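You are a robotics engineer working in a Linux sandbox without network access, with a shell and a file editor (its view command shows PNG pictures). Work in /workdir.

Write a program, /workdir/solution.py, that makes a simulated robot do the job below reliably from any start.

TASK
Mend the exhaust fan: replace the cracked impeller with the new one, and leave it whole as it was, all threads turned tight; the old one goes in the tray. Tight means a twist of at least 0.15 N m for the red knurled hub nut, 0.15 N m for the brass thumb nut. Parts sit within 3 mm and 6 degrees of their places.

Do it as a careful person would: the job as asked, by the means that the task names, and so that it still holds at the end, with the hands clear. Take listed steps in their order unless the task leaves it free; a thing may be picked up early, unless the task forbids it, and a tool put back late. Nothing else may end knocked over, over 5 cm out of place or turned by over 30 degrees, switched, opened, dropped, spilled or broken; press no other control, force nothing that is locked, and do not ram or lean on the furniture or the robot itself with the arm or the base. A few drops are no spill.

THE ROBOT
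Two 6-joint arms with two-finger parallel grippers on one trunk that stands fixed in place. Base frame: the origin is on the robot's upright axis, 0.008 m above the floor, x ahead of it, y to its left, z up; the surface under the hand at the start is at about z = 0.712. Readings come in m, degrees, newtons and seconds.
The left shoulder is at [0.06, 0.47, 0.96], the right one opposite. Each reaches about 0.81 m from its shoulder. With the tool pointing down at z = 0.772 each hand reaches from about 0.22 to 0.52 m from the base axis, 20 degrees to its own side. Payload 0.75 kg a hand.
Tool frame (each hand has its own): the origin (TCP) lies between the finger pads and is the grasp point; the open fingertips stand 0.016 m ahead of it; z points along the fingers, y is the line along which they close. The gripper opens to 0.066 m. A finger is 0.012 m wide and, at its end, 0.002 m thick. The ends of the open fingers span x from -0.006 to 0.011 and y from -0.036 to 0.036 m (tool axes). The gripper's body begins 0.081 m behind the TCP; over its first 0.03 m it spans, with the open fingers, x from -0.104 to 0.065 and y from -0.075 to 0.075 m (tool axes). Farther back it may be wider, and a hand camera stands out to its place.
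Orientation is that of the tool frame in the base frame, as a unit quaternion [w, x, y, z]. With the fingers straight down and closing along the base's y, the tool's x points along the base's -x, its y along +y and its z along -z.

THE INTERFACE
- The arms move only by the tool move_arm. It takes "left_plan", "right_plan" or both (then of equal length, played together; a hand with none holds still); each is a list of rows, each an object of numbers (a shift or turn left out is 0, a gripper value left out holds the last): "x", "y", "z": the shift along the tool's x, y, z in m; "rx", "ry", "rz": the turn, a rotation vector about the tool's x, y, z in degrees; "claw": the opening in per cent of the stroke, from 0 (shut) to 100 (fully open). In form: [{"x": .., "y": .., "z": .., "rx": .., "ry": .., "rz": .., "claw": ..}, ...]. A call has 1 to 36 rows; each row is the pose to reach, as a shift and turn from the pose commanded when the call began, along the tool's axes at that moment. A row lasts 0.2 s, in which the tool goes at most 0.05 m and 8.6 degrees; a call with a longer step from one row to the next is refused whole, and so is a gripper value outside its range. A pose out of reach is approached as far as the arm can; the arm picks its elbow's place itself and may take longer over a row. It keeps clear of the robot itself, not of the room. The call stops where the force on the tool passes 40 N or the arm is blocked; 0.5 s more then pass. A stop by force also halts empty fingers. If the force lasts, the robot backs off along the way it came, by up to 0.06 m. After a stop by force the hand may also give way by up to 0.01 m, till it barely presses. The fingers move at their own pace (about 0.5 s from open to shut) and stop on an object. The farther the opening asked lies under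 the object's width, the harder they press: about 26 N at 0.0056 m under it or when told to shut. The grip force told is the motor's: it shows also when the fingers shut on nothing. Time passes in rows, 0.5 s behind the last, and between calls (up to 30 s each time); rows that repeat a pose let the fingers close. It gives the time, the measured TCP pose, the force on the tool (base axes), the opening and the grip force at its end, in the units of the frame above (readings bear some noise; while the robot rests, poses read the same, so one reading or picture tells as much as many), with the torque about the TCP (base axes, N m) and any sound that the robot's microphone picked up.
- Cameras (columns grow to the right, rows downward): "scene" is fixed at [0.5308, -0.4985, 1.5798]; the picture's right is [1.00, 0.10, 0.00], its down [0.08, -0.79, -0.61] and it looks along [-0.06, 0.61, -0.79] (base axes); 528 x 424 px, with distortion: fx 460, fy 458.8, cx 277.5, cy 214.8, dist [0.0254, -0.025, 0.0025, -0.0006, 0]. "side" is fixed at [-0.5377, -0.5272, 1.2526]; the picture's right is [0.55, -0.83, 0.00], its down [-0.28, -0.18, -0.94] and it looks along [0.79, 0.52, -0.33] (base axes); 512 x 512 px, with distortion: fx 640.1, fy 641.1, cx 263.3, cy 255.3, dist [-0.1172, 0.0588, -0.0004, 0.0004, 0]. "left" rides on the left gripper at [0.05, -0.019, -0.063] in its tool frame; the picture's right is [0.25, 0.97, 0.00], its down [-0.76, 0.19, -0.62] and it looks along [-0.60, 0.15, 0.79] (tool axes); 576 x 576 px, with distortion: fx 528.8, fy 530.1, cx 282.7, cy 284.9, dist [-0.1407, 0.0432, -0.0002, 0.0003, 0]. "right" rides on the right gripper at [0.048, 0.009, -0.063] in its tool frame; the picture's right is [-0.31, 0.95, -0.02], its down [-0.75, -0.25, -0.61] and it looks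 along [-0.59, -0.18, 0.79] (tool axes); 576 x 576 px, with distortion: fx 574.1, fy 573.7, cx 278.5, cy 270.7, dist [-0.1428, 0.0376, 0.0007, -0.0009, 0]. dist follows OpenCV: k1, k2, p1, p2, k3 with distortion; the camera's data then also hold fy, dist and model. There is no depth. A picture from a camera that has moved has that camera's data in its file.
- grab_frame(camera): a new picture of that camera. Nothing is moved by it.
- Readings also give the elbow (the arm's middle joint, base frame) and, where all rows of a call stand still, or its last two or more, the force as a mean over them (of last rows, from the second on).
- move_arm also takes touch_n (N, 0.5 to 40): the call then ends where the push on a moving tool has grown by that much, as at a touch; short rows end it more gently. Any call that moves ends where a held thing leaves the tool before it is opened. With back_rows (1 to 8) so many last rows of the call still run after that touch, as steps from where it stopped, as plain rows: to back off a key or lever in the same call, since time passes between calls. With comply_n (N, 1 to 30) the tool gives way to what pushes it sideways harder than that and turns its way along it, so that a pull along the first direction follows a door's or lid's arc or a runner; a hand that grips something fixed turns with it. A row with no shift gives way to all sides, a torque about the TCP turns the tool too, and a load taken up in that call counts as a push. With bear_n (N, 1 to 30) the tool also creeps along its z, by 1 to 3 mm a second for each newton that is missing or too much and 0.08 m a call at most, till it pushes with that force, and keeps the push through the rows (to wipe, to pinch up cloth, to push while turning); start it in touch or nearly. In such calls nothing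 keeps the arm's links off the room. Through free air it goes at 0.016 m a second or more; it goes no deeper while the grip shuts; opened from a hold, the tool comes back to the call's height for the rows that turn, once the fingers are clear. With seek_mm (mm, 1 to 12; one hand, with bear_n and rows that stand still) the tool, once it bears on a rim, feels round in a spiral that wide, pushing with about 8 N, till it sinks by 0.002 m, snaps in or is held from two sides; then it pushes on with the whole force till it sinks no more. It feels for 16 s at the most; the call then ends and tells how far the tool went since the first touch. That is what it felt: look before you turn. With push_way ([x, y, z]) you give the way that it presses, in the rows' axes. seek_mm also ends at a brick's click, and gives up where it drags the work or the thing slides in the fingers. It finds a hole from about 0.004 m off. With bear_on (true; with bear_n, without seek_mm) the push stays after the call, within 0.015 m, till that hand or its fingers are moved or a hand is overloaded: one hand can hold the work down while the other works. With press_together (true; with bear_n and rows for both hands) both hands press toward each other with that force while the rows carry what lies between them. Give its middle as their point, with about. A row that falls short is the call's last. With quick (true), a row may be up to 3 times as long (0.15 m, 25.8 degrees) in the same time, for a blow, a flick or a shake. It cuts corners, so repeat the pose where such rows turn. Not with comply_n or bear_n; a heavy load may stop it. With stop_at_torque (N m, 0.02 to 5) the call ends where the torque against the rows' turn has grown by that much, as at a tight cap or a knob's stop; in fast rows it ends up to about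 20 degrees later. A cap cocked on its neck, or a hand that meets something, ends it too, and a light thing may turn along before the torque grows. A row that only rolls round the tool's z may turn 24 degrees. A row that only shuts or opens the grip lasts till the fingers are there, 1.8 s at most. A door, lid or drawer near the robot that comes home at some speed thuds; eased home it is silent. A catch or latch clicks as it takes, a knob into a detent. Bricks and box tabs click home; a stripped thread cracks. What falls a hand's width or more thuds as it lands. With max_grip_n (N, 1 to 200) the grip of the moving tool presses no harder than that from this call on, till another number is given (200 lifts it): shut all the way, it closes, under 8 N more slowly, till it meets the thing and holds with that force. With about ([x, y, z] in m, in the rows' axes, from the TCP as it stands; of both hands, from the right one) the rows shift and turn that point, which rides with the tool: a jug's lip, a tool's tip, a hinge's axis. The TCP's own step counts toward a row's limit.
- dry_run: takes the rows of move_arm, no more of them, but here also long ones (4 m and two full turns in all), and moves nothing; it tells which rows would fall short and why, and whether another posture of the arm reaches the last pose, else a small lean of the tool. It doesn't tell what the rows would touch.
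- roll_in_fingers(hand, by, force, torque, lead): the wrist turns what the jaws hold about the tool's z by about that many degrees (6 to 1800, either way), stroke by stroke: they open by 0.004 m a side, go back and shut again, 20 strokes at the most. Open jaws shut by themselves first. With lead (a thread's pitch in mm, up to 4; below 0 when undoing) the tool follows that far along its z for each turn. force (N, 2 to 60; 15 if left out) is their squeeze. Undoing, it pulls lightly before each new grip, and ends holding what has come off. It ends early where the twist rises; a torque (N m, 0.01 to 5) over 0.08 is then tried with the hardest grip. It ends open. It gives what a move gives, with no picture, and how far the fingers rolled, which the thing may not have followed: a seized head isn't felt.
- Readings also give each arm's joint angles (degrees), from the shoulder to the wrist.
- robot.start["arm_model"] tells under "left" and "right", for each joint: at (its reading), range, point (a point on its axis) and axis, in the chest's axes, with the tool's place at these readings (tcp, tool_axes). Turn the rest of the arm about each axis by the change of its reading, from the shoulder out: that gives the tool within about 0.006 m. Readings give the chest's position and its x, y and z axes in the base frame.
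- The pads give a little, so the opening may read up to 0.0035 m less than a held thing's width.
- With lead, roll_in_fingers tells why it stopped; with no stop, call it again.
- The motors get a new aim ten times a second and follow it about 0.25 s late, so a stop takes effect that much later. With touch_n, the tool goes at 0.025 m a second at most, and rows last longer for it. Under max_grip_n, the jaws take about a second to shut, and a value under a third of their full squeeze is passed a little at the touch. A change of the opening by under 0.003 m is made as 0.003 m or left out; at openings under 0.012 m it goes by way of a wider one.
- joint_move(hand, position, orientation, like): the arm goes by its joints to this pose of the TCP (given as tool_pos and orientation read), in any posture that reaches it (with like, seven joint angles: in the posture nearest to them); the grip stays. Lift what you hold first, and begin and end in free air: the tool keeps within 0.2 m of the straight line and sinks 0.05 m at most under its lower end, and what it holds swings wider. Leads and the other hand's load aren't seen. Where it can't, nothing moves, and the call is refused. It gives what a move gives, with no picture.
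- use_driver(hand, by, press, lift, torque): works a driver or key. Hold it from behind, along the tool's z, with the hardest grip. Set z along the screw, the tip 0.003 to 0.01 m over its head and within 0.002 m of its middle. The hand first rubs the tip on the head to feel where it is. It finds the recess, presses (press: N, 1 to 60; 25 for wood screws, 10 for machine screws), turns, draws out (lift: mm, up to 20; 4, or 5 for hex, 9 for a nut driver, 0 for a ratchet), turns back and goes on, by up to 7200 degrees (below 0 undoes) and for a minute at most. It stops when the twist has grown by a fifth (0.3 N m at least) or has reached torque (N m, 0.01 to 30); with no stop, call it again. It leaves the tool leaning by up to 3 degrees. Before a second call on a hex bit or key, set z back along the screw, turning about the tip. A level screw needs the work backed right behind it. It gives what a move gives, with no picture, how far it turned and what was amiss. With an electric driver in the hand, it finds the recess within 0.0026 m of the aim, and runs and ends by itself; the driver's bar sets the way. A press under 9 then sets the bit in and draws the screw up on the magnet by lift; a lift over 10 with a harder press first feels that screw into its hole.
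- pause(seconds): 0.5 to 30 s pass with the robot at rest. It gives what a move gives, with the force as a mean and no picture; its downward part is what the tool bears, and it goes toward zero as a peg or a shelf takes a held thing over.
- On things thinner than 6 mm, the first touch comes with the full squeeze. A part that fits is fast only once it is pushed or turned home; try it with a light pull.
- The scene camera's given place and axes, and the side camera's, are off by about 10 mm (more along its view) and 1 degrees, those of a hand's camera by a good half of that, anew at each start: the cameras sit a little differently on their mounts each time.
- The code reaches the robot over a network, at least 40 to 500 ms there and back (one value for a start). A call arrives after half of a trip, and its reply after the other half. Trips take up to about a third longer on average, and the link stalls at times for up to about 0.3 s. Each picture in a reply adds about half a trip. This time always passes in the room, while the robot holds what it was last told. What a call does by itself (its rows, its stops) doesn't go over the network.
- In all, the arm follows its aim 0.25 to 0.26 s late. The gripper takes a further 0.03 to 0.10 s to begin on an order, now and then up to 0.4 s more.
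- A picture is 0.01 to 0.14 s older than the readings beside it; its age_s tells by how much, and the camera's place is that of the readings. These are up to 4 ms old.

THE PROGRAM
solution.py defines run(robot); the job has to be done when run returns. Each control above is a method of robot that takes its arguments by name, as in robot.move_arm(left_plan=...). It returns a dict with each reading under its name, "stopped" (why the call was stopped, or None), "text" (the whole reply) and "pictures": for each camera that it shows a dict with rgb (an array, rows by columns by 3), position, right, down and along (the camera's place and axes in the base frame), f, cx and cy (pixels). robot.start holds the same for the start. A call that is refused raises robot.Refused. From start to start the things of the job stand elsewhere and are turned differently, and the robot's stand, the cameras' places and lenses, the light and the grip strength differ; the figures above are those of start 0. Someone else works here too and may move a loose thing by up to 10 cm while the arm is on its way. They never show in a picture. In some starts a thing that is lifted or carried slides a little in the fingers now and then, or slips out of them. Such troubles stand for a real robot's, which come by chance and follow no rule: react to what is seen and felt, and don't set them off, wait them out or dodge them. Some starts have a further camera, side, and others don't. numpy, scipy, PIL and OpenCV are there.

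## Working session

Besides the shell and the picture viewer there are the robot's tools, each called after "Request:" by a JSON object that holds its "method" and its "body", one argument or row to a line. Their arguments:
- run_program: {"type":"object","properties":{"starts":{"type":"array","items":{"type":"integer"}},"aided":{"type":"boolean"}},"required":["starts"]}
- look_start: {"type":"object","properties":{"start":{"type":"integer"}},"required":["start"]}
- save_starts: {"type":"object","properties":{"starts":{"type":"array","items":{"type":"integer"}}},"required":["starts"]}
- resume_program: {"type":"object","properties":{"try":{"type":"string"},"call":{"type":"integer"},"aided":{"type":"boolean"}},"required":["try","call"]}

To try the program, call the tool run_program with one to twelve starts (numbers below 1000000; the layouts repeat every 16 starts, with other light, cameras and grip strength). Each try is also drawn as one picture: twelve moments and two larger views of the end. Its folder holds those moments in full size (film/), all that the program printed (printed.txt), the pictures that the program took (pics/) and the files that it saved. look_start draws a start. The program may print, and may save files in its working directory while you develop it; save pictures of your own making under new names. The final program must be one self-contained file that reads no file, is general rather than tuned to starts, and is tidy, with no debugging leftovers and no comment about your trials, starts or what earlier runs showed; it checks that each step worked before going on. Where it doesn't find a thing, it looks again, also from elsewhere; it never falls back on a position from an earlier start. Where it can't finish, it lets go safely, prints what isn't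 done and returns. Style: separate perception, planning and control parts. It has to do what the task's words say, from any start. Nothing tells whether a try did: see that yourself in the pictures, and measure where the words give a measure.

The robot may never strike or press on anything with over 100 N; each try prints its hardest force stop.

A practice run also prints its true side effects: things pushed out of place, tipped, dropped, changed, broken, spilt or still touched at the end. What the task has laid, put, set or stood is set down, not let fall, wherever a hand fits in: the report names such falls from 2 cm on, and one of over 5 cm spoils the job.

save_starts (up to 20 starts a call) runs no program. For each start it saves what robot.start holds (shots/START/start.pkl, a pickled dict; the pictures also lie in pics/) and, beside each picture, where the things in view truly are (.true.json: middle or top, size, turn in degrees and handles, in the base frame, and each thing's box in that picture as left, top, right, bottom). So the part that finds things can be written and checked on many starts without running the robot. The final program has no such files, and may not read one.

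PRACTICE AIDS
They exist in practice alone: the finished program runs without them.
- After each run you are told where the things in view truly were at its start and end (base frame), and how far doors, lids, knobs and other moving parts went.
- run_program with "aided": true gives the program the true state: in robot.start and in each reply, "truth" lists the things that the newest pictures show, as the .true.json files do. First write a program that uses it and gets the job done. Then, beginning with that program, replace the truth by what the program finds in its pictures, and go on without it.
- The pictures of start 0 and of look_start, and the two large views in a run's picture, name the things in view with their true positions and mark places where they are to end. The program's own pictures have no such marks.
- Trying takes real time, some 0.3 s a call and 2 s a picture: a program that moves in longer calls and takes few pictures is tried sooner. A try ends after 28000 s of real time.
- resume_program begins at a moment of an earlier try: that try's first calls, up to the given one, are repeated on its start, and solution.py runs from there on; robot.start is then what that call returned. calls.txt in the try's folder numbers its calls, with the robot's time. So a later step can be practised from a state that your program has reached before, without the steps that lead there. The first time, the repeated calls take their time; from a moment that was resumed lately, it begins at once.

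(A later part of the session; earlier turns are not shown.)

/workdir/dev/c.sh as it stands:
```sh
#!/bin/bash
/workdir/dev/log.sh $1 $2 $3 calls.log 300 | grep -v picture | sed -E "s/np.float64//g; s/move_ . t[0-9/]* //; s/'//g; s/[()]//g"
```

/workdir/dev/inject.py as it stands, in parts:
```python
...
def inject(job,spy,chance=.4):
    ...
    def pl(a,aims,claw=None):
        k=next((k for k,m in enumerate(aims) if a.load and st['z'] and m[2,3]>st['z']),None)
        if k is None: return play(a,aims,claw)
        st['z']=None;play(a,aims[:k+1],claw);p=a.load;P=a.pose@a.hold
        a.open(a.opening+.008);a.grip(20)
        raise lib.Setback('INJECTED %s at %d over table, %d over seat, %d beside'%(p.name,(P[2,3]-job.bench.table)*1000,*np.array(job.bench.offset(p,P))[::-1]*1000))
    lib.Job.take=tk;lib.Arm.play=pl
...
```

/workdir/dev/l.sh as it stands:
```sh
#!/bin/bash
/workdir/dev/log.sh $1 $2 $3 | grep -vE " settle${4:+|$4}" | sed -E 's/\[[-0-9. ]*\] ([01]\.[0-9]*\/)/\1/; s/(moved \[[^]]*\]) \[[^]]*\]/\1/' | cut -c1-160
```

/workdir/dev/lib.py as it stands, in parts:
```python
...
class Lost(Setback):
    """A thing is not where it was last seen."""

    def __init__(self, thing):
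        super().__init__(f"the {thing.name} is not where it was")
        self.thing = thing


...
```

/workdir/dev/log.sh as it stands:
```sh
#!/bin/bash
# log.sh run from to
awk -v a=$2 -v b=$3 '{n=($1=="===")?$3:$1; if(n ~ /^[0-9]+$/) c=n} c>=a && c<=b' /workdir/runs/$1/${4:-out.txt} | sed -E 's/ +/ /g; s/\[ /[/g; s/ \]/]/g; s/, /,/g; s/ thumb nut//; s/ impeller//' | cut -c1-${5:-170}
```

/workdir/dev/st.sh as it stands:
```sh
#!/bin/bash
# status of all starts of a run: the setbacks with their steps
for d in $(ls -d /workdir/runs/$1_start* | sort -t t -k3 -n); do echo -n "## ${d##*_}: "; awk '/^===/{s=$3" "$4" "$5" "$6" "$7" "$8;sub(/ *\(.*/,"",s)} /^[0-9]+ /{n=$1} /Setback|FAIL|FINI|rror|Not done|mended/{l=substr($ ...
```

Request:
{"method": "run_program", "body": {
  "starts": [48,49,50,51,53,54,55,57,58,60,61,63],
  "aided": true
}}

```text
start 48: the program ran to its end; ended at 946 s after 503 calls; force stops 0; side effects: none; picture: runs/033_start48/film.png
truly, at the start (base frame, m): new impeller middle [0.441, 0.078, 0.727], turned 40.0 degrees; brass collar middle [0.526, 0.205, 0.778], turned -118.0 degrees; wire guard middle [0.526, 0.205, 0.798], turned -73.0 degrees; red knurled hub nut middle [0.526, 0.205, 0.793], turned -118.0 degrees; brass thumb nut middle [0.496, 0.299, 0.785], turned -118.0 degrees; brass thumb nut middle [0.556, 0.11, 0.785], turned -118.0 degrees; cracked impeller middle [0.525, 0.202, 0.759], turned -118.0 degrees; fan scrap top [0.387, -0.118, 0.716], turned -81.0 degrees; green exhaust fan middle [0.526, 0.205, 0.753], turned -118.0 degrees; tray middle [0.387, -0.118, 0.722], turned -81.0 degrees
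truly, at the end (base frame, m): new impeller middle [0.485, 0.228, 0.759], turned 29.0 degrees; brass collar middle [0.389, -0.119, 0.751], turned -120.0 degrees; wire guard middle [0.518, 0.538, 0.737], turned -60.0 degrees; red knurled hub nut middle [0.618, 0.438, 0.722], turned -163.0 degrees; brass thumb nut middle [0.568, 0.333, 0.721], turned 133.0 degrees; brass thumb nut middle [0.596, 0.383, 0.721], turned 133.0 degrees; cracked impeller middle [0.388, -0.122, 0.731], turned -109.0 degrees; fan scrap top [0.387, -0.118, 0.716], turned -81.0 degrees; lead's lamp holder middle [0.511, -0.362, 0.729], turned 114.0 degrees; lamp holder push bar middle [0.512, -0.365, 0.729], slid to -0.003 (shut -0.003, open 0.003); holder box middle [0.555, -0.504, 0.746], turned -103.0 degrees; green exhaust fan middle [0.482, 0.226, 0.753], turned -115.0 degrees; fan plate box middle [0.551, -0.628, 0.769], turned -52.0 degrees; screw box middle [0.555, -0.259, 0.731], turned -97.0 degrees; white cable coil middle [0.548, -0.631, 0.734], turned -102.0 degrees; white carrier bag middle [0.65, -0.59, 0.777]
truly, parts that move: lamp holder push bar slides from -3 (shut) to 3 (open) mm: -3 at the start, -3 to -3 on the way, -3 at the end

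start 49: the program ran to its end; ended at 1700 s after 887 calls; force stops 0; side effects: none; picture: runs/033_start49/film.png
truly, at the start (base frame, m): new impeller middle [0.438, 0.075, 0.736], turned 19.0 degrees; brass collar middle [0.44, 0.273, 0.787], turned -83.0 degrees; wire guard middle [0.44, 0.273, 0.807], turned -38.0 degrees; red knurled hub nut middle [0.44, 0.273, 0.802], turned -83.0 degrees; brass thumb nut middle [0.362, 0.334, 0.794], turned -83.0 degrees; brass thumb nut middle [0.517, 0.212, 0.794], turned -83.0 degrees; cracked impeller middle [0.44, 0.27, 0.768], turned -83.0 degrees; fan scrap top [0.447, -0.086, 0.726], turned -102.0 degrees; tray middle [0.447, -0.086, 0.732], turned -102.0 degrees; green exhaust fan middle [0.44, 0.273, 0.762], turned -83.0 degrees; batten holder middle [0.61, -0.028, 0.744], turned -84.0 degrees; see-through carrier bag middle [0.638, -0.079, 0.78]; batten holder middle [0.615, -0.097, 0.744], turned -84.0 degrees; wide yellow tape roll middle [0.646, 0.044, 0.752], turned -84.0 degrees; screw box middle [0.63, -0.167, 0.739], turned -79.0 degrees
truly, at the end (base frame, m): new impeller middle [0.431, 0.281, 0.768], turned 60.0 degrees; brass collar middle [0.429, 0.278, 0.787], turned -87.0 degrees; wire guard middle [0.43, 0.278, 0.807], turned -37.0 degrees; red knurled hub nut middle [0.429, 0.278, 0.802], turned 72.0 degrees; brass thumb nut middle [0.35, 0.338, 0.794], turned 25.0 degrees; brass thumb nut middle [0.508, 0.219, 0.794], turned -163.0 degrees; cracked impeller middle [0.447, -0.087, 0.74], turned -114.0 degrees; fan scrap top [0.447, -0.086, 0.726], turned -102.0 degrees; green exhaust fan middle [0.429, 0.278, 0.762], turned -82.0 degrees; lead's lamp holder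 middle [0.641, -0.298, 0.739], turned 121.0 degrees; lamp holder push bar middle [0.642, -0.301, 0.738], slid to -0.003 (shut -0.003, open 0.003)
truly, parts that move: lamp holder push bar slides from -3 (shut) to 3 (open) mm: -3 at the start, -3 to -3 on the way, -3 at the end

start 50: the program ran to its end; ended at 1921 s after 1095 calls; force stops 0; side effects: none; picture: runs/033_start50/film.png
truly, at the start (base frame, m): new impeller middle [0.456, 0.018, 0.74], turned 78.0 degrees; brass collar middle [0.518, 0.178, 0.789], turned -106.0 degrees; wire guard middle [0.518, 0.178, 0.808], turned -61.0 degrees; red knurled hub nut middle [0.518, 0.178, 0.803], turned -106.0 degrees; brass thumb nut middle [0.471, 0.261, 0.795], turned -106.0 degrees; brass thumb nut middle [0.564, 0.096, 0.795], turned -106.0 degrees; cracked impeller middle [0.517, 0.175, 0.77], turned -106.0 degrees; fan scrap top [0.426, -0.207, 0.73], turned -99.0 degrees; green exhaust fan middle [0.518, 0.178, 0.765], turned -106.0 degrees; tray middle [0.426, -0.207, 0.736], turned -99.0 degrees; exhaust fan leaflet middle [0.819, 0.222, 0.859], turned -90.0 degrees
truly, at the end (base frame, m): new impeller middle [0.513, 0.183, 0.77], turned 117.0 degrees; brass collar middle [0.515, 0.181, 0.789], turned -87.0 degrees; wire guard middle [0.515, 0.181, 0.808], turned -53.0 degrees; red knurled hub nut middle [0.515, 0.181, 0.803], turned -173.0 degrees; brass thumb nut middle [0.458, 0.257, 0.795], turned -37.0 degrees; brass thumb nut middle [0.571, 0.105, 0.795], turned -117.0 degrees; cracked impeller middle [0.425, -0.209, 0.744], turned -115.0 degrees; fan scrap top [0.426, -0.207, 0.73], turned -99.0 degrees; tray middle [0.426, -0.207, 0.736], turned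 -99.0 degrees; lead's lamp holder middle [0.61, -0.453, 0.743], turned 119.0 degrees; lamp holder push bar middle [0.611, -0.456, 0.742], slid to -0.003 (shut -0.003, open 0.003); screw box middle [0.607, -0.313, 0.744], turned -90.0 degrees; green exhaust fan middle [0.515, 0.181, 0.765], turned -98.0 degrees; holder box middle [0.637, -0.556, 0.758], turned -95.0 degrees; batten holder middle [0.605, -0.242, 0.746], turned -95.0 degrees; see-through carrier bag middle [0.632, -0.229, 0.785]
truly, parts that move: lamp holder push bar slides from -3 (shut) to 3 (open) mm: -3 at the start, -3 to -3 on the way, -3 at the end

start 51: the program ran to its end; ended at 1782 s after 916 calls; force stops 0; side effects: none; picture: runs/033_start51/film.png
truly, at the start (base frame, m): new impeller middle [0.344, 0.008, 0.732], turned -30.0 degrees; brass collar middle [0.454, 0.201, 0.782], turned -100.0 degrees; wire guard middle [0.454, 0.201, 0.801], turned -55.0 degrees; red knurled hub nut middle [0.454, 0.201, 0.796], turned -100.0 degrees; brass thumb nut middle [0.399, 0.28, 0.788], turned -100.0 degrees; brass thumb nut middle [0.51, 0.122, 0.788], turned -100.0 degrees; cracked impeller middle [0.454, 0.198, 0.763], turned -100.0 degrees; fan scrap top [0.34, -0.151, 0.721], turned -89.0 degrees; tray middle [0.34, -0.151, 0.727], turned -89.0 degrees; green exhaust fan middle [0.454, 0.201, 0.757], turned -100.0 degrees; batten holder middle [0.533, -0.163, 0.738], turned -101.0 degrees; see-through carrier bag middle [0.545, -0.22, 0.775]; wide yellow tape roll middle [0.589, -0.105, 0.746], turned -101.0 degrees; batten holder middle [0.518, -0.231, 0.738], turned -101.0 degrees
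truly, at the end (base frame, m): new impeller middle [0.453, 0.203, 0.763], turned -25.0 degrees; brass collar middle [0.45, 0.204, 0.782], turned -103.0 degrees; wire guard middle [0.45, 0.205, 0.801], turned -54.0 degrees; red knurled hub nut middle [0.45, 0.204, 0.796], turned 10.0 degrees; brass thumb nut middle [0.394, 0.283, 0.788], turned 175.0 degrees; brass thumb nut middle [0.507, 0.126, 0.788], turned -75.0 degrees; cracked impeller middle [0.339, -0.148, 0.736], turned -111.0 degrees; fan scrap top [0.34, -0.151, 0.721], turned -89.0 degrees; lead's lamp holder middle [0.486, -0.443, 0.734], turned 125.0 degrees; lamp holder push bar middle [0.487, -0.446, 0.734], slid to -0.003 (shut -0.003, open 0.003); holder box middle [0.521, -0.545, 0.751], turned -99.0 degrees; screw box middle [0.513, -0.302, 0.734], turned -95.0 degrees; green exhaust fan middle [0.45, 0.204, 0.757], turned -99.0 degrees; fan plate box middle [0.519, -0.67, 0.774], turned -52.0 degrees; batten holder middle [0.518, -0.231, 0.738], turned -101.0 degrees; see-through carrier bag middle [0.545, -0.22, 0.775]
truly, parts that move: lamp holder push bar slides from -3 (shut) to 3 (open) mm: -3 at the start, -3 to -3 on the way, -3 at the end

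start 53: the program ran to its end; ended at 1051 s after 529 calls; force stops 0; side effects: none; picture: runs/033_start53/film.png
truly, at the start (base frame, m): new impeller middle [0.439, -0.144, 0.726], turned -39.0 degrees; brass collar middle [0.482, 0.26, 0.776], turned -94.0 degrees; wire guard middle [0.482, 0.26, 0.794], turned -49.0 degrees; red knurled hub nut middle [0.482, 0.26, 0.79], turned -94.0 degrees; brass thumb nut middle [0.419, 0.333, 0.782], turned -94.0 degrees; brass thumb nut middle [0.544, 0.186, 0.782], turned -94.0 degrees; cracked impeller middle [0.481, 0.256, 0.756], turned -94.0 degrees; fan scrap top [0.442, 0.047, 0.715], turned -74.0 degrees; tray middle [0.442, 0.047, 0.721], turned -74.0 degrees; green exhaust fan middle [0.482, 0.26, 0.751], turned -94.0 degrees; exhaust fan leaflet middle [0.764, 0.415, 0.844], turned -85.0 degrees; batten holder middle [0.611, -0.082, 0.734], turned -90.0 degrees; see-through carrier bag middle [0.635, -0.135, 0.77]; wide yellow tape roll middle [0.655, -0.014, 0.743], turned -90.0 degrees; batten holder middle [0.609, -0.151, 0.734], turned -90.0 degrees; screw box middle [0.618, -0.222, 0.73], turned -85.0 degrees
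truly, at the end (base frame, m): new impeller middle [0.476, 0.256, 0.756], turned -17.0 degrees; brass collar middle [0.437, 0.045, 0.749], turned -105.0 degrees; wire guard middle [0.454, 0.574, 0.735], turned 0.0 degrees; red knurled hub nut middle [0.39, 0.393, 0.721], turned -157.0 degrees; brass thumb nut middle [0.455, 0.397, 0.719], turned 148.0 degrees; brass thumb nut middle [0.519, 0.396, 0.719], turned 148.0 degrees; cracked impeller middle [0.437, 0.042, 0.73], turned -104.0 degrees; fan scrap top [0.442, 0.047, 0.715], turned -74.0 degrees; green exhaust fan middle [0.473, 0.257, 0.751], turned -91.0 degrees; lead's lamp holder middle [0.617, -0.353, 0.728], turned 143.0 degrees; lamp holder push bar middle [0.619, -0.356, 0.728], slid to -0.003 (shut -0.003, open 0.003); holder box middle [0.673, -0.461, 0.745], turned -90.0 degrees
truly, parts that move: lamp holder push bar slides from -3 (shut) to 3 (open) mm: -3 at the start, -3 to -3 on the way, -3 at the end

start 54: the program ran to its end; ended at 1518 s after 686 calls; force stops 5, the hardest at 47 N; side effects: none; picture: runs/033_start54/film.png
truly, at the start (base frame, m): new impeller middle [0.318, -0.097, 0.74], turned -44.0 degrees; wire guard middle [0.36, 0.306, 0.809], turned -42.0 degrees; red knurled hub nut middle [0.36, 0.306, 0.805], turned -87.0 degrees; brass thumb nut middle [0.287, 0.372, 0.797], turned -87.0 degrees; brass thumb nut middle [0.432, 0.24, 0.797], turned -87.0 degrees; cracked impeller middle [0.36, 0.303, 0.771], turned -87.0 degrees; fan scrap top [0.327, 0.106, 0.729], turned -78.0 degrees; tray middle [0.327, 0.106, 0.734], turned -78.0 degrees; green exhaust fan middle [0.36, 0.306, 0.765], turned -87.0 degrees; batten holder middle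 [0.513, -0.011, 0.747], turned -88.0 degrees; see-through carrier bag middle [0.539, -0.063, 0.783]; batten holder middle [0.514, -0.08, 0.747], turned -88.0 degrees; wide yellow tape roll middle [0.554, 0.059, 0.758], turned -88.0 degrees; screw box middle [0.525, -0.151, 0.743], turned -83.0 degrees; exhaust fan leaflet middle [0.651, 0.478, 0.858], turned -82.0 degrees; ceiling rose middle [0.601, -0.052, 0.779], turned -88.0 degrees
truly, at the end (base frame, m): new impeller middle [0.356, 0.308, 0.771], turned -15.0 degrees; wire guard middle [0.353, 0.308, 0.809], turned -42.0 degrees; red knurled hub nut middle [0.352, 0.308, 0.805], turned -72.0 degrees; brass thumb nut middle [0.494, 0.357, 0.733], turned 86.0 degrees; brass thumb nut middle [0.333, 0.203, 0.733], turned 172.0 degrees; cracked impeller middle [0.323, 0.117, 0.743], turned -103.0 degrees; fan scrap top [0.323, 0.109, 0.729], turned -78.0 degrees; green exhaust fan middle [0.352, 0.308, 0.765], turned -87.0 degrees; lead's lamp holder middle [0.519, -0.296, 0.742], turned 152.0 degrees; holder box middle [0.588, -0.387, 0.759], turned -88.0 degrees; exhaust fan leaflet middle [0.651, 0.478, 0.858], turned -82.0 degrees; fan plate box middle [0.616, -0.508, 0.781], turned -38.0 degrees; white cable coil middle [0.614, -0.512, 0.746], turned -88.0 degrees; tray middle [0.323, 0.109, 0.734], turned -78.0 degrees; white carrier bag middle [0.703, -0.444, 0.79]; screw box middle [0.525, -0.151, 0.743], turned -83.0 degrees
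truly, parts that move: lamp holder push bar slides from -3 (shut) to 3 (open) mm: -3 at the start, -3 to -3 on the way, -3 at the end

start 55: the program ran to its end; ended at 1840 s after 1082 calls; force stops 0; side effects: none; picture: runs/033_start55/film.png
truly, at the start (base frame, m): new impeller middle [0.298, -0.027, 0.724], turned 65.0 degrees; brass collar middle [0.36, 0.172, 0.773], turned -83.0 degrees; wire guard middle [0.36, 0.172, 0.792], turned -38.0 degrees; red knurled hub nut middle [0.36, 0.172, 0.787], turned -83.0 degrees; brass thumb nut middle [0.285, 0.23, 0.779], turned -83.0 degrees; brass thumb nut middle [0.434, 0.114, 0.779], turned -83.0 degrees; cracked impeller middle [0.36, 0.169, 0.754], turned -83.0 degrees; fan scrap top [0.234, -0.183, 0.715], turned -117.0 degrees; tray middle [0.234, -0.183, 0.721], turned -117.0 degrees; batten holder middle [0.442, -0.159, 0.731], turned -97.0 degrees; see-through carrier bag middle [0.459, -0.215, 0.769]; wide yellow tape roll middle [0.494, -0.097, 0.739], turned -97.0 degrees; batten holder middle [0.432, -0.227, 0.731], turned -97.0 degrees; green exhaust fan middle [0.36, 0.172, 0.749], turned -83.0 degrees; ceiling rose middle [0.522, -0.213, 0.765], turned -97.0 degrees; screw box middle [0.431, -0.299, 0.727], turned -92.0 degrees
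truly, at the end (base frame, m): new impeller middle [0.355, 0.185, 0.754], turned 134.0 degrees; brass collar middle [0.357, 0.183, 0.773], turned -68.0 degrees; wire guard middle [0.358, 0.182, 0.792], turned -35.0 degrees; red knurled hub nut middle [0.357, 0.183, 0.787], turned -2.0 degrees; brass thumb nut middle [0.28, 0.237, 0.779], turned -71.0 degrees; brass thumb nut middle [0.434, 0.128, 0.779], turned -2.0 degrees; cracked impeller middle [0.233, -0.179, 0.729], turned -179.0 degrees; fan scrap top [0.234, -0.183, 0.715], turned -117.0 degrees; lead's lamp holder middle [0.421, -0.425, 0.727], turned 112.0 degrees; lamp holder push bar middle [0.422, -0.428, 0.727], slid to -0.003 (shut -0.003, open 0.003); holder box middle [0.456, -0.543, 0.742], turned -97.0 degrees; screw box middle [0.431, -0.299, 0.727], turned -92.0 degrees; green lead middle [0.594, -0.415, 0.766]; drill bit box middle [0.561, -0.399, 0.734], turned -97.0 degrees; see-through carrier bag middle [0.459, -0.215, 0.769]; batten holder middle [0.432, -0.227, 0.731], turned -97.0 degrees
truly, parts that move: lamp holder push bar slides from -3 (shut) to 3 (open) mm: -3 at the start, -3 to -3 on the way, -3 at the end

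start 57: the program ran to its end; ended at 1643 s after 893 calls; force stops 0; side effects: none; picture: runs/033_start57/film.png
truly, at the start (base frame, m): new impeller middle [0.308, -0.063, 0.736], turned -103.0 degrees; brass collar middle [0.386, 0.152, 0.786], turned -102.0 degrees; wire guard middle [0.386, 0.152, 0.804], turned -57.0 degrees; red knurled hub nut middle [0.386, 0.152, 0.8], turned -102.0 degrees; brass thumb nut middle [0.335, 0.232, 0.792], turned -102.0 degrees; brass thumb nut middle [0.438, 0.072, 0.792], turned -102.0 degrees; cracked impeller middle [0.386, 0.149, 0.767], turned -102.0 degrees; fan scrap top [0.253, -0.24, 0.726], turned -118.0 degrees; green exhaust fan middle [0.386, 0.152, 0.761], turned -102.0 degrees; exhaust fan leaflet middle [0.679, 0.16, 0.855], turned -104.0 degrees; tray middle [0.253, -0.24, 0.731], turned -118.0 degrees; wide yellow tape roll middle [0.496, -0.152, 0.754], turned -103.0 degrees; see-through carrier bag middle [0.451, -0.263, 0.778]; batten holder middle [0.44, -0.207, 0.743], turned -103.0 degrees; batten holder middle [0.422, -0.273, 0.743], turned -103.0 degrees; ceiling rose middle [0.514, -0.269, 0.778], turned -103.0 degrees
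truly, at the end (base frame, m): new impeller middle [0.383, 0.153, 0.767], turned -102.0 degrees; brass collar middle [0.384, 0.156, 0.786], turned -114.0 degrees; wire guard middle [0.385, 0.155, 0.804], turned -57.0 degrees; red knurled hub nut middle [0.384, 0.156, 0.8], turned -159.0 degrees; brass thumb nut middle [0.332, 0.236, 0.792], turned -18.0 degrees; brass thumb nut middle [0.436, 0.076, 0.792], turned 36.0 degrees; cracked impeller middle [0.253, -0.242, 0.74], turned -115.0 degrees; fan scrap top [0.253, -0.24, 0.726], turned -118.0 degrees; lead's lamp holder middle [0.375, -0.465, 0.739], turned 131.0 degrees; lamp holder push bar middle [0.377, -0.468, 0.739], slid to -0.003 (shut -0.003, open 0.003); screw box middle [0.415, -0.344, 0.739], turned -97.0 degrees; holder box middle [0.414, -0.589, 0.754], turned -103.0 degrees; see-through carrier bag middle [0.451, -0.263, 0.778]; green lead middle [0.561, -0.478, 0.776]; batten holder middle [0.422, -0.273, 0.743], turned -103.0 degrees; drill bit box middle [0.533, -0.458, 0.746], turned -103.0 degrees
truly, parts that move: lamp holder push bar slides from -3 (shut) to 3 (open) mm: -3 at the start, -3 to -3 on the way, -3 at the end

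start 58: the program ran to its end; ended at 1836 s after 932 calls; force stops 0; side effects: none; picture: runs/033_start58/film.png
truly, at the start (base frame, m): new impeller middle [0.277, -0.03, 0.745], turned -116.0 degrees; brass collar middle [0.389, 0.168, 0.796], turned -98.0 degrees; wire guard middle [0.389, 0.168, 0.815], turned -53.0 degrees; red knurled hub nut middle [0.389, 0.168, 0.81], turned -98.0 degrees; brass thumb nut middle [0.329, 0.246, 0.802], turned -98.0 degrees; brass thumb nut middle [0.449, 0.089, 0.802], turned -98.0 degrees; cracked impeller middle [0.389, 0.165, 0.776], turned -98.0 degrees; fan scrap top [0.264, -0.193, 0.734], turned -97.0 degrees; tray middle [0.264, -0.193, 0.739], turned -97.0 degrees; green exhaust fan middle [0.389, 0.168, 0.77], turned -98.0 degrees; see-through carrier bag middle [0.469, -0.227, 0.788]; batten holder middle [0.456, -0.17, 0.75], turned -101.0 degrees; wide yellow tape roll middle [0.512, -0.113, 0.76], turned -102.0 degrees; batten holder middle [0.44, -0.238, 0.75], turned -101.0 degrees; ceiling rose middle [0.532, -0.23, 0.786], turned -101.0 degrees; screw box middle [0.434, -0.309, 0.747], turned -96.0 degrees
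truly, at the end (base frame, m): new impeller middle [0.379, 0.172, 0.776], turned -99.0 degrees; brass collar middle [0.379, 0.175, 0.796], turned -136.0 degrees; wire guard middle [0.38, 0.175, 0.815], turned -52.0 degrees; red knurled hub nut middle [0.379, 0.175, 0.81], turned 130.0 degrees; brass thumb nut middle [0.318, 0.253, 0.802], turned 107.0 degrees; brass thumb nut middle [0.44, 0.097, 0.802], turned -98.0 degrees; cracked impeller middle [0.264, -0.193, 0.748], turned -108.0 degrees; fan scrap top [0.264, -0.193, 0.734], turned -97.0 degrees; lead's lamp holder middle [0.466, -0.412, 0.747], turned 93.0 degrees; lamp holder push bar middle [0.466, -0.415, 0.746], slid to -0.003 (shut -0.003, open 0.003); holder box middle [0.441, -0.554, 0.761], turned -101.0 degrees; screw box middle [0.434, -0.309, 0.747], turned -96.0 degrees; green lead middle [0.585, -0.43, 0.784]; drill bit box middle [0.556, -0.419, 0.754], turned -101.0 degrees; see-through carrier bag middle [0.469, -0.227, 0.788]; batten holder middle [0.44, -0.238, 0.75], turned -101.0 degrees
truly, parts that move: lamp holder push bar slides from -3 (shut) to 3 (open) mm: -3 at the start, -3 to -3 on the way, -3 at the end

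start 60: the program ran to its end; ended at 1007 s after 476 calls; force stops 0; side effects: none; picture: runs/033_start60/film.png
truly, at the start (base frame, m): new impeller middle [0.35, 0.071, 0.727], turned 52.0 degrees; brass collar middle [0.389, 0.25, 0.776], turned -82.0 degrees; wire guard middle [0.389, 0.25, 0.795], turned -37.0 degrees; red knurled hub nut middle [0.389, 0.25, 0.79], turned -82.0 degrees; brass thumb nut middle [0.312, 0.308, 0.782], turned -82.0 degrees; brass thumb nut middle [0.466, 0.192, 0.782], turned -82.0 degrees; cracked impeller middle [0.389, 0.247, 0.757], turned -82.0 degrees; fan scrap top [0.377, -0.1, 0.716], turned -104.0 degrees; green exhaust fan middle [0.389, 0.25, 0.751], turned -82.0 degrees; tray middle [0.377, -0.1, 0.722], turned -104.0 degrees; see-through carrier bag middle [0.575, -0.1, 0.771]; batten holder middle [0.549, -0.048, 0.733], turned -88.0 degrees; wide yellow tape roll middle [0.59, 0.021, 0.743], turned -88.0 degrees; batten holder middle [0.55, -0.117, 0.733], turned -88.0 degrees; ceiling rose middle [0.637, -0.088, 0.766], turned -88.0 degrees; screw box middle [0.561, -0.188, 0.731], turned -83.0 degrees
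truly, at the end (base frame, m): new impeller middle [0.382, 0.259, 0.757], turned 63.0 degrees; brass collar middle [0.337, 0.487, 0.746], turned -77.0 degrees; wire guard middle [0.454, 0.566, 0.736], turned -31.0 degrees; red knurled hub nut middle [0.358, 0.389, 0.722], turned -128.0 degrees; brass thumb nut middle [0.426, 0.392, 0.72], turned 147.0 degrees; brass thumb nut middle [0.512, 0.311, 0.72], turned 95.0 degrees; cracked impeller middle [0.337, 0.484, 0.727], turned -88.0 degrees; fan scrap top [0.377, -0.1, 0.716], turned -104.0 degrees; green exhaust fan middle [0.381, 0.257, 0.751], turned -82.0 degrees; lead's lamp holder middle [0.54, -0.334, 0.729], turned 138.0 degrees; lamp holder push bar middle [0.542, -0.337, 0.729], slid to -0.003 (shut -0.003, open 0.003); holder box middle [0.625, -0.424, 0.744], turned -88.0 degrees; fan plate box middle [0.65, -0.549, 0.768], turned -41.0 degrees; exhaust fan leaflet middle [0.712, 0.334, 0.845], turned -103.0 degrees; screw box middle [0.561, -0.188, 0.731], turned -83.0 degrees; white cable coil middle [0.652, -0.551, 0.733], turned -89.0 degrees
truly, parts that move: lamp holder push bar slides from -3 (shut) to 3 (open) mm: -3 at the start, -3 to -3 on the way, -3 at the end

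start 61: the program ran to its end; ended at 946 s after 446 calls; force stops 0; side effects: none; picture: runs/033_start61/film.png
truly, at the start (base frame, m): new impeller middle [0.414, 0.111, 0.731], turned -83.0 degrees; brass collar middle [0.457, 0.3, 0.78], turned -73.0 degrees; wire guard middle [0.457, 0.3, 0.798], turned -28.0 degrees; red knurled hub nut middle [0.457, 0.3, 0.794], turned -73.0 degrees; brass thumb nut middle [0.373, 0.344, 0.786], turned -73.0 degrees; brass thumb nut middle [0.54, 0.255, 0.786], turned -73.0 degrees; cracked impeller middle [0.458, 0.297, 0.761], turned -73.0 degrees; fan scrap top [0.441, -0.054, 0.721], turned -85.0 degrees; tray middle [0.441, -0.054, 0.727], turned -85.0 degrees; green exhaust fan middle [0.457, 0.3, 0.755], turned -73.0 degrees; batten holder middle [0.616, -0.011, 0.737], turned -84.0 degrees; see-through carrier bag middle [0.644, -0.062, 0.775]; batten holder middle [0.621, -0.08, 0.737], turned -84.0 degrees; wide yellow tape roll middle [0.652, 0.061, 0.747], turned -84.0 degrees; exhaust fan leaflet middle [0.712, 0.463, 0.849], turned -85.0 degrees; screw box middle [0.638, -0.15, 0.735], turned -79.0 degrees
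truly, at the end (base frame, m): new impeller middle [0.449, 0.301, 0.761], turned -73.0 degrees; brass collar middle [0.43, -0.045, 0.754], turned -76.0 degrees; wire guard middle [0.424, 0.616, 0.74], turned 0.0 degrees; red knurled hub nut middle [0.559, 0.4, 0.726], turned -131.0 degrees; brass thumb nut middle [0.448, 0.436, 0.725], turned 167.0 degrees; brass thumb nut middle [0.383, 0.423, 0.725], turned 105.0 degrees; cracked impeller middle [0.43, -0.048, 0.735], turned -104.0 degrees; fan scrap top [0.441, -0.054, 0.721], turned -85.0 degrees; green exhaust fan middle [0.448, 0.304, 0.755], turned -73.0 degrees; exhaust fan leaflet middle [0.712, 0.463, 0.849], turned -85.0 degrees

start 63: the program ran to its end; ended at 1879 s after 1132 calls; force stops 0; side effects: none; picture: runs/033_start63/film.png
truly, at the start (base frame, m): new impeller middle [0.278, -0.241, 0.738], turned -153.0 degrees; brass collar middle [0.438, 0.153, 0.789], turned -91.0 degrees; wire guard middle [0.438, 0.153, 0.808], turned -46.0 degrees; red knurled hub nut middle [0.438, 0.153, 0.803], turned -91.0 degrees; brass thumb nut middle [0.37, 0.223, 0.795], turned -91.0 degrees; brass thumb nut middle [0.506, 0.084, 0.795], turned -91.0 degrees; cracked impeller middle [0.438, 0.15, 0.769], turned -91.0 degrees; fan scrap top [0.382, -0.05, 0.728], turned -81.0 degrees; tray middle [0.382, -0.05, 0.733], turned -81.0 degrees; see-through carrier bag middle [0.525, -0.272, 0.781]; batten holder middle [0.513, -0.216, 0.745], turned -102.0 degrees; wide yellow tape roll middle [0.569, -0.158, 0.754], turned -102.0 degrees; green exhaust fan middle [0.438, 0.153, 0.764], turned -91.0 degrees; batten holder middle [0.497, -0.283, 0.745], turned -102.0 degrees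; ceiling rose middle [0.589, -0.276, 0.776], turned -102.0 degrees; ceiling rose middle [0.619, -0.211, 0.739], turned -101.0 degrees
truly, at the end (base frame, m): new impeller middle [0.429, 0.15, 0.769], turned -162.0 degrees; brass collar middle [0.432, 0.151, 0.789], turned -93.0 degrees; wire guard middle [0.433, 0.151, 0.808], turned -45.0 degrees; red knurled hub nut middle [0.432, 0.151, 0.803], turned -133.0 degrees; brass thumb nut middle [0.363, 0.22, 0.795], turned 8.0 degrees; brass thumb nut middle [0.5, 0.083, 0.795], turned 33.0 degrees; cracked impeller middle [0.38, -0.054, 0.742], turned -121.0 degrees; fan scrap top [0.382, -0.05, 0.728], turned -81.0 degrees; lead's lamp holder middle [0.46, -0.453, 0.741], turned 140.0 degrees; lamp holder push bar middle [0.462, -0.456, 0.74], slid to -0.003 (shut -0.003, open 0.003); screw box middle [0.491, -0.354, 0.741], turned -97.0 degrees; holder box middle [0.496, -0.599, 0.759], turned -102.0 degrees; batten holder middle [0.497, -0.283, 0.745], turned -102.0 degrees; see-through carrier bag middle [0.525, -0.272, 0.781]; ceiling rose middle [0.589, -0.276, 0.776], turned -102.0 degrees; drill bit box middle [0.612, -0.465, 0.748], turned -102.0 degrees
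truly, parts that move: lamp holder push bar slides from -3 (shut) to 3 (open) mm: -3 at the start, -3 to -3 on the way, -3 at the end
```

```bash
cd /workdir; dev/st.sh 033 | sed -E 's/stopped in row [0-9]+ \((left|right) hand\): //g; s/; the commanded pose is now//g; s/is not where it was/lost/g; s/ over table//g; s/ over seat//g; s/the //g; s/ thumb nut//g'
```

```text
## start48: 
  [212 take off guard] @221 INJECTED guard at 71, 11, 0 beside.
  [328 take off collar] @338 INJECTED collar at 88, 27, 1 beside.
  [366 take off cracked impeller] @377 INJECTED cracked impeller at 60, 28, 1 beside.
  [484 fit collar] @484 collar cannot be taken as it lies.+++++ @499 FAILED fit collar
## start49: 
  [121 take off far thumb] @177 INJECTED far at 123, 59, 1 beside.
  [196 take off guard] @207 INJECTED guard at 100, 41, 0 beside.
  [338 take off cracked impeller] @351 INJECTED cracked impeller at 71, 40, 1 beside.
  [458 fit collar] @468 INJECTED collar at 39, -20, 131 beside.
  [883 slide fan back] @882 FINISHED
## start50: 
  [282 take off hub nut] @341 INJECTED hub nut at 91, 25, 0 beside. @364 held thing left tool  @383 held thing left tool  @393 fan lost.
  [444 take off collar] @453 fingers missed collar.
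  [481 take off cracked impeller] @496 INJECTED cracked impeller at 65, 36, 0 beside.
  [650 fit hub nut] @661 INJECTED hub nut at 37, -29, 177 beside.
  [804 fit far] @814 INJECTED far at 38, -20, 173 beside.
  [1079 slide fan back] @1091 FINISHED
## start51: 
  [354 fit new impeller] @363 INJECTED new impeller at 37, 5, 220 beside.
  [406 lay cracked impeller in] @416 INJECTED cracked impeller at 36, 6, 319 beside.
  [620 fit guard] @630 INJECTED guard at 31, -25, 432 beside.
  [900 slide fan back] @912 FINISHED
## start53: 
  [319 take off collar] @328 INJECTED collar at 83, 24, 0 beside.
  [365 fit new impeller] @379 INJECTED new impeller at 32, 2, 400 beside.
  [448 lay cracked impeller in] @462 INJECTED cracked impeller at 35, 5, 272 beside.
  [503 fit collar] @506 collar lost. @513 collar cannot be taken as it lies.++++ @525 FAILED fit collar
## start54: 
  [136 take off far thumb] @200 INJECTED far at 112, 49, 1 beside.
  [325 take off cracked impeller] @336 INJECTED cracked impeller at 47, 16, 0 beside.
  [453 fit hub nut] @464 INJECTED hub nut at 38, -31, 140 beside.
  [605 fit far] @616 fingers missed far. @631 force on tool passed its limit at 42 N (read @645 force on tool passed its limit at 47 N (read @656 force on tool passed its limit at 45 N (read @670 force on tool passed its limit at 41 N (read @681 force on tool passed its limit at 40 N (read @681 FAILED fit far
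## start55: 
  [155 take off far thumb] @189 held thing left tool  @232 far does not come loose.
  [274 take off guard] @283 INJECTED guard at 80, 24, 2 beside.
  [412 take off cracked impeller] @423 INJECTED cracked impeller at 48, 19, 2 beside.
  [569 fit hub nut] @580 INJECTED hub nut at 64, -3, 134 beside.
  [723 fit far] @829 far does not go home. @927 held thing left tool  @942 held thing left tool 
  [1078 slide fan back] @1077 FINISHED
## start57: 
  [434 fit collar] @444 INJECTED collar at 38, -20, 206 beside.
  [578 fit guard] @588 INJECTED guard at 38, -17, 351 beside.
  [626 fit far] @635 INJECTED far at 39, -21, 232 beside.
  [878 slide fan back] @889 FINISHED
## start58: 
  [359 fit new impeller] @369 INJECTED new impeller at 40, 8, 226 beside.
  [461 fit collar] @467 collar lost.
  [627 fit guard] @638 INJECTED guard at 32, -24, 352 beside.
  [794 fit near] @805 INJECTED near at 37, -25, 121 beside.
  [928 slide fan back] @927 FINISHED
## start60: 
  [213 take off guard] @223 INJECTED guard at 81, 24, 1 beside.
  [328 take off collar] @338 INJECTED collar at 81, 22, 0 beside.
  [423 lay cracked impeller in] @450 hand does not get there.+++++ @461 FAILED lay cracked impeller in tray
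## start61: 
  [312 take off collar] @321 INJECTED collar at 84, 27, 0 beside.
  [427 fit collar] @427 collar cannot be taken as it lies.+++++ @442 FAILED fit collar
## start63: 
  [142 take off far thumb] @204 INJECTED far at 77, 13, 0 beside. @231 held thing left tool 
  [285 take off guard] @292 INJECTED guard at 68, 10, 0 beside.
  [392 take off collar] @398 INJECTED collar at 68, 8, 0 beside.
  [429 take off cracked impeller] @440 INJECTED cracked impeller at 62, 32, 0 beside.
  [472 fit new impeller] @487 INJECTED new impeller at 34, 3, 413 beside.
  [557 lay cracked impeller in] @570 INJECTED cracked impeller at 34, 4, 251 beside. @594 held thing left tool 
  [654 fit hub nut] @663 INJECTED hub nut at 36, -31, 144 beside.
  [992 fit near] @1003 INJECTED near at 38, -24, 108 beside.
  [1117 slide fan back] @1128 FINISHED
```

```bash
cd /workdir && for s in 48:338:366 61:321:345; do IFS=: read a b c <<< $s; dev/l.sh 033_start$a $b $c | grep -v "moved\|press" | head -16; done; echo; dev/l.sh 033_start60 423 452 | grep -v "moved\|press" | tail -22;dev/c.sh 033_start60 448 452
```

```text
338 held [0.4 -0.1 -0.4] 0.96/48 w19.8 F[2.1 -0.6 -1.4] T[483,226,788] y-115 t0
338 see fan [-0.6 0.2 0.5] 1.00/70 T[482,226,712] y-115 t0
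338 offset [0.9 14.2] travel 19.4
Setback: INJECTED collar at 88 over table,27 over seat,1 beside.
341 withdraw l
341 let_go l
346 find l collar
348 see fan [-0.2 0.1 -0.] 0.90/289 T[482,226,712] y-115 t0
350 scan collar [357 293 720] t92 0.80/61 T[482,226,773] y-126 t0
359 scan collar [337 234 718] t99 0.72/55 T[482,226,773] y-126 t0
363 scan collar [768 93 719] t88 0.71/54 T[482,226,773] y-126 t0
365 scan collar [789 78 720] t89 0.82/62 T[482,226,773] y-126 t0
=== STEP 366 take off the cracked (1129s)
366 find l cracked
321 held [-0.1 -0.1 -0.] 0.96/44 w18.8 F[1.7 -0.7 -0.7] T[448,303,788] y-74 t0
321 see fan [0.1 0. -0.1] 0.95/75 T[448,304,717] y-73 t0
321 offset [0.5 12.8] travel 18.6
Setback: INJECTED collar at 84 over table,27 over seat,0 beside.
324 withdraw l
324 let_go l
329 find l collar
331 see fan [-0.6 0. 0.6] 0.91/290 T[448,304,717] y-73 t0
335 scan collar [377 366 730] t89 0.88/67 T[447,304,775] y-46 t0
341 scan collar [668 344 731] t89 0.83/63 T[447,304,775] y-46 t0
343 scan collar [658 342 730] t90 0.78/59 T[447,304,775] y-46 t0
=== STEP 344 take off the cracked (1188s)
344 find l cracked

428 pick_up l cracked 10 21
428 approach l cracked 10 21
430 see cracked [-0.3 -0.2 -0.1] 0.74/96 T[320,539,712] y-47 t0
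432 see cracked [0.8 0.1 0.3] 0.70/88 T[320,539,712] y-47 t0
434 see cracked [0.3 -0. -0.1] 0.63/79 T[320,539,712] y-47 t0
434 take l cracked 10 21
436 set_down l [382.7 -97.2 719.7]
437 no reach [381.5 -95.4 754.3] -60
438 no reach [380.9 -94.4 755.] -60
439 no reach [379.7 -95.7 755.] -30
440 no reach [382.5 -93.9 755.] -90
441 no reach [379.7 -92.3 756.9] -60
442 no reach [377.7 -94.5 756.9] -30
443 no reach [382.6 -91.5 756.9] -90
444 no reach [378.6 -90.4 760.2] -60
445 no reach [382.6 -89.2 760.2] -90
446 no reach [375.7 -93.3 760.2] -30
447 no reach [382.9 -82.7 779.] 90
448 no reach [370.2 -89.8 779.] 150
449 no reach [382.9 -80.9 780.5] 90
450 no reach [368.6 -88.9 780.5] 150
Setback: the hand does not get there.
452 35 {x: 67.4,y: -633.0,z: -66.3,rx: 9.5,ry: 50.4,rz: -81.9} [316.1 544.9 779.9] j7 -119.7 F [2.6,0.6,-1.6] Tz 0.0 w 30.8 17.5 ["left hand out of reach,approached as far as the arm can: row 2 row 2: the arm cant take that pose from this posture; short by 0.004 m and
```

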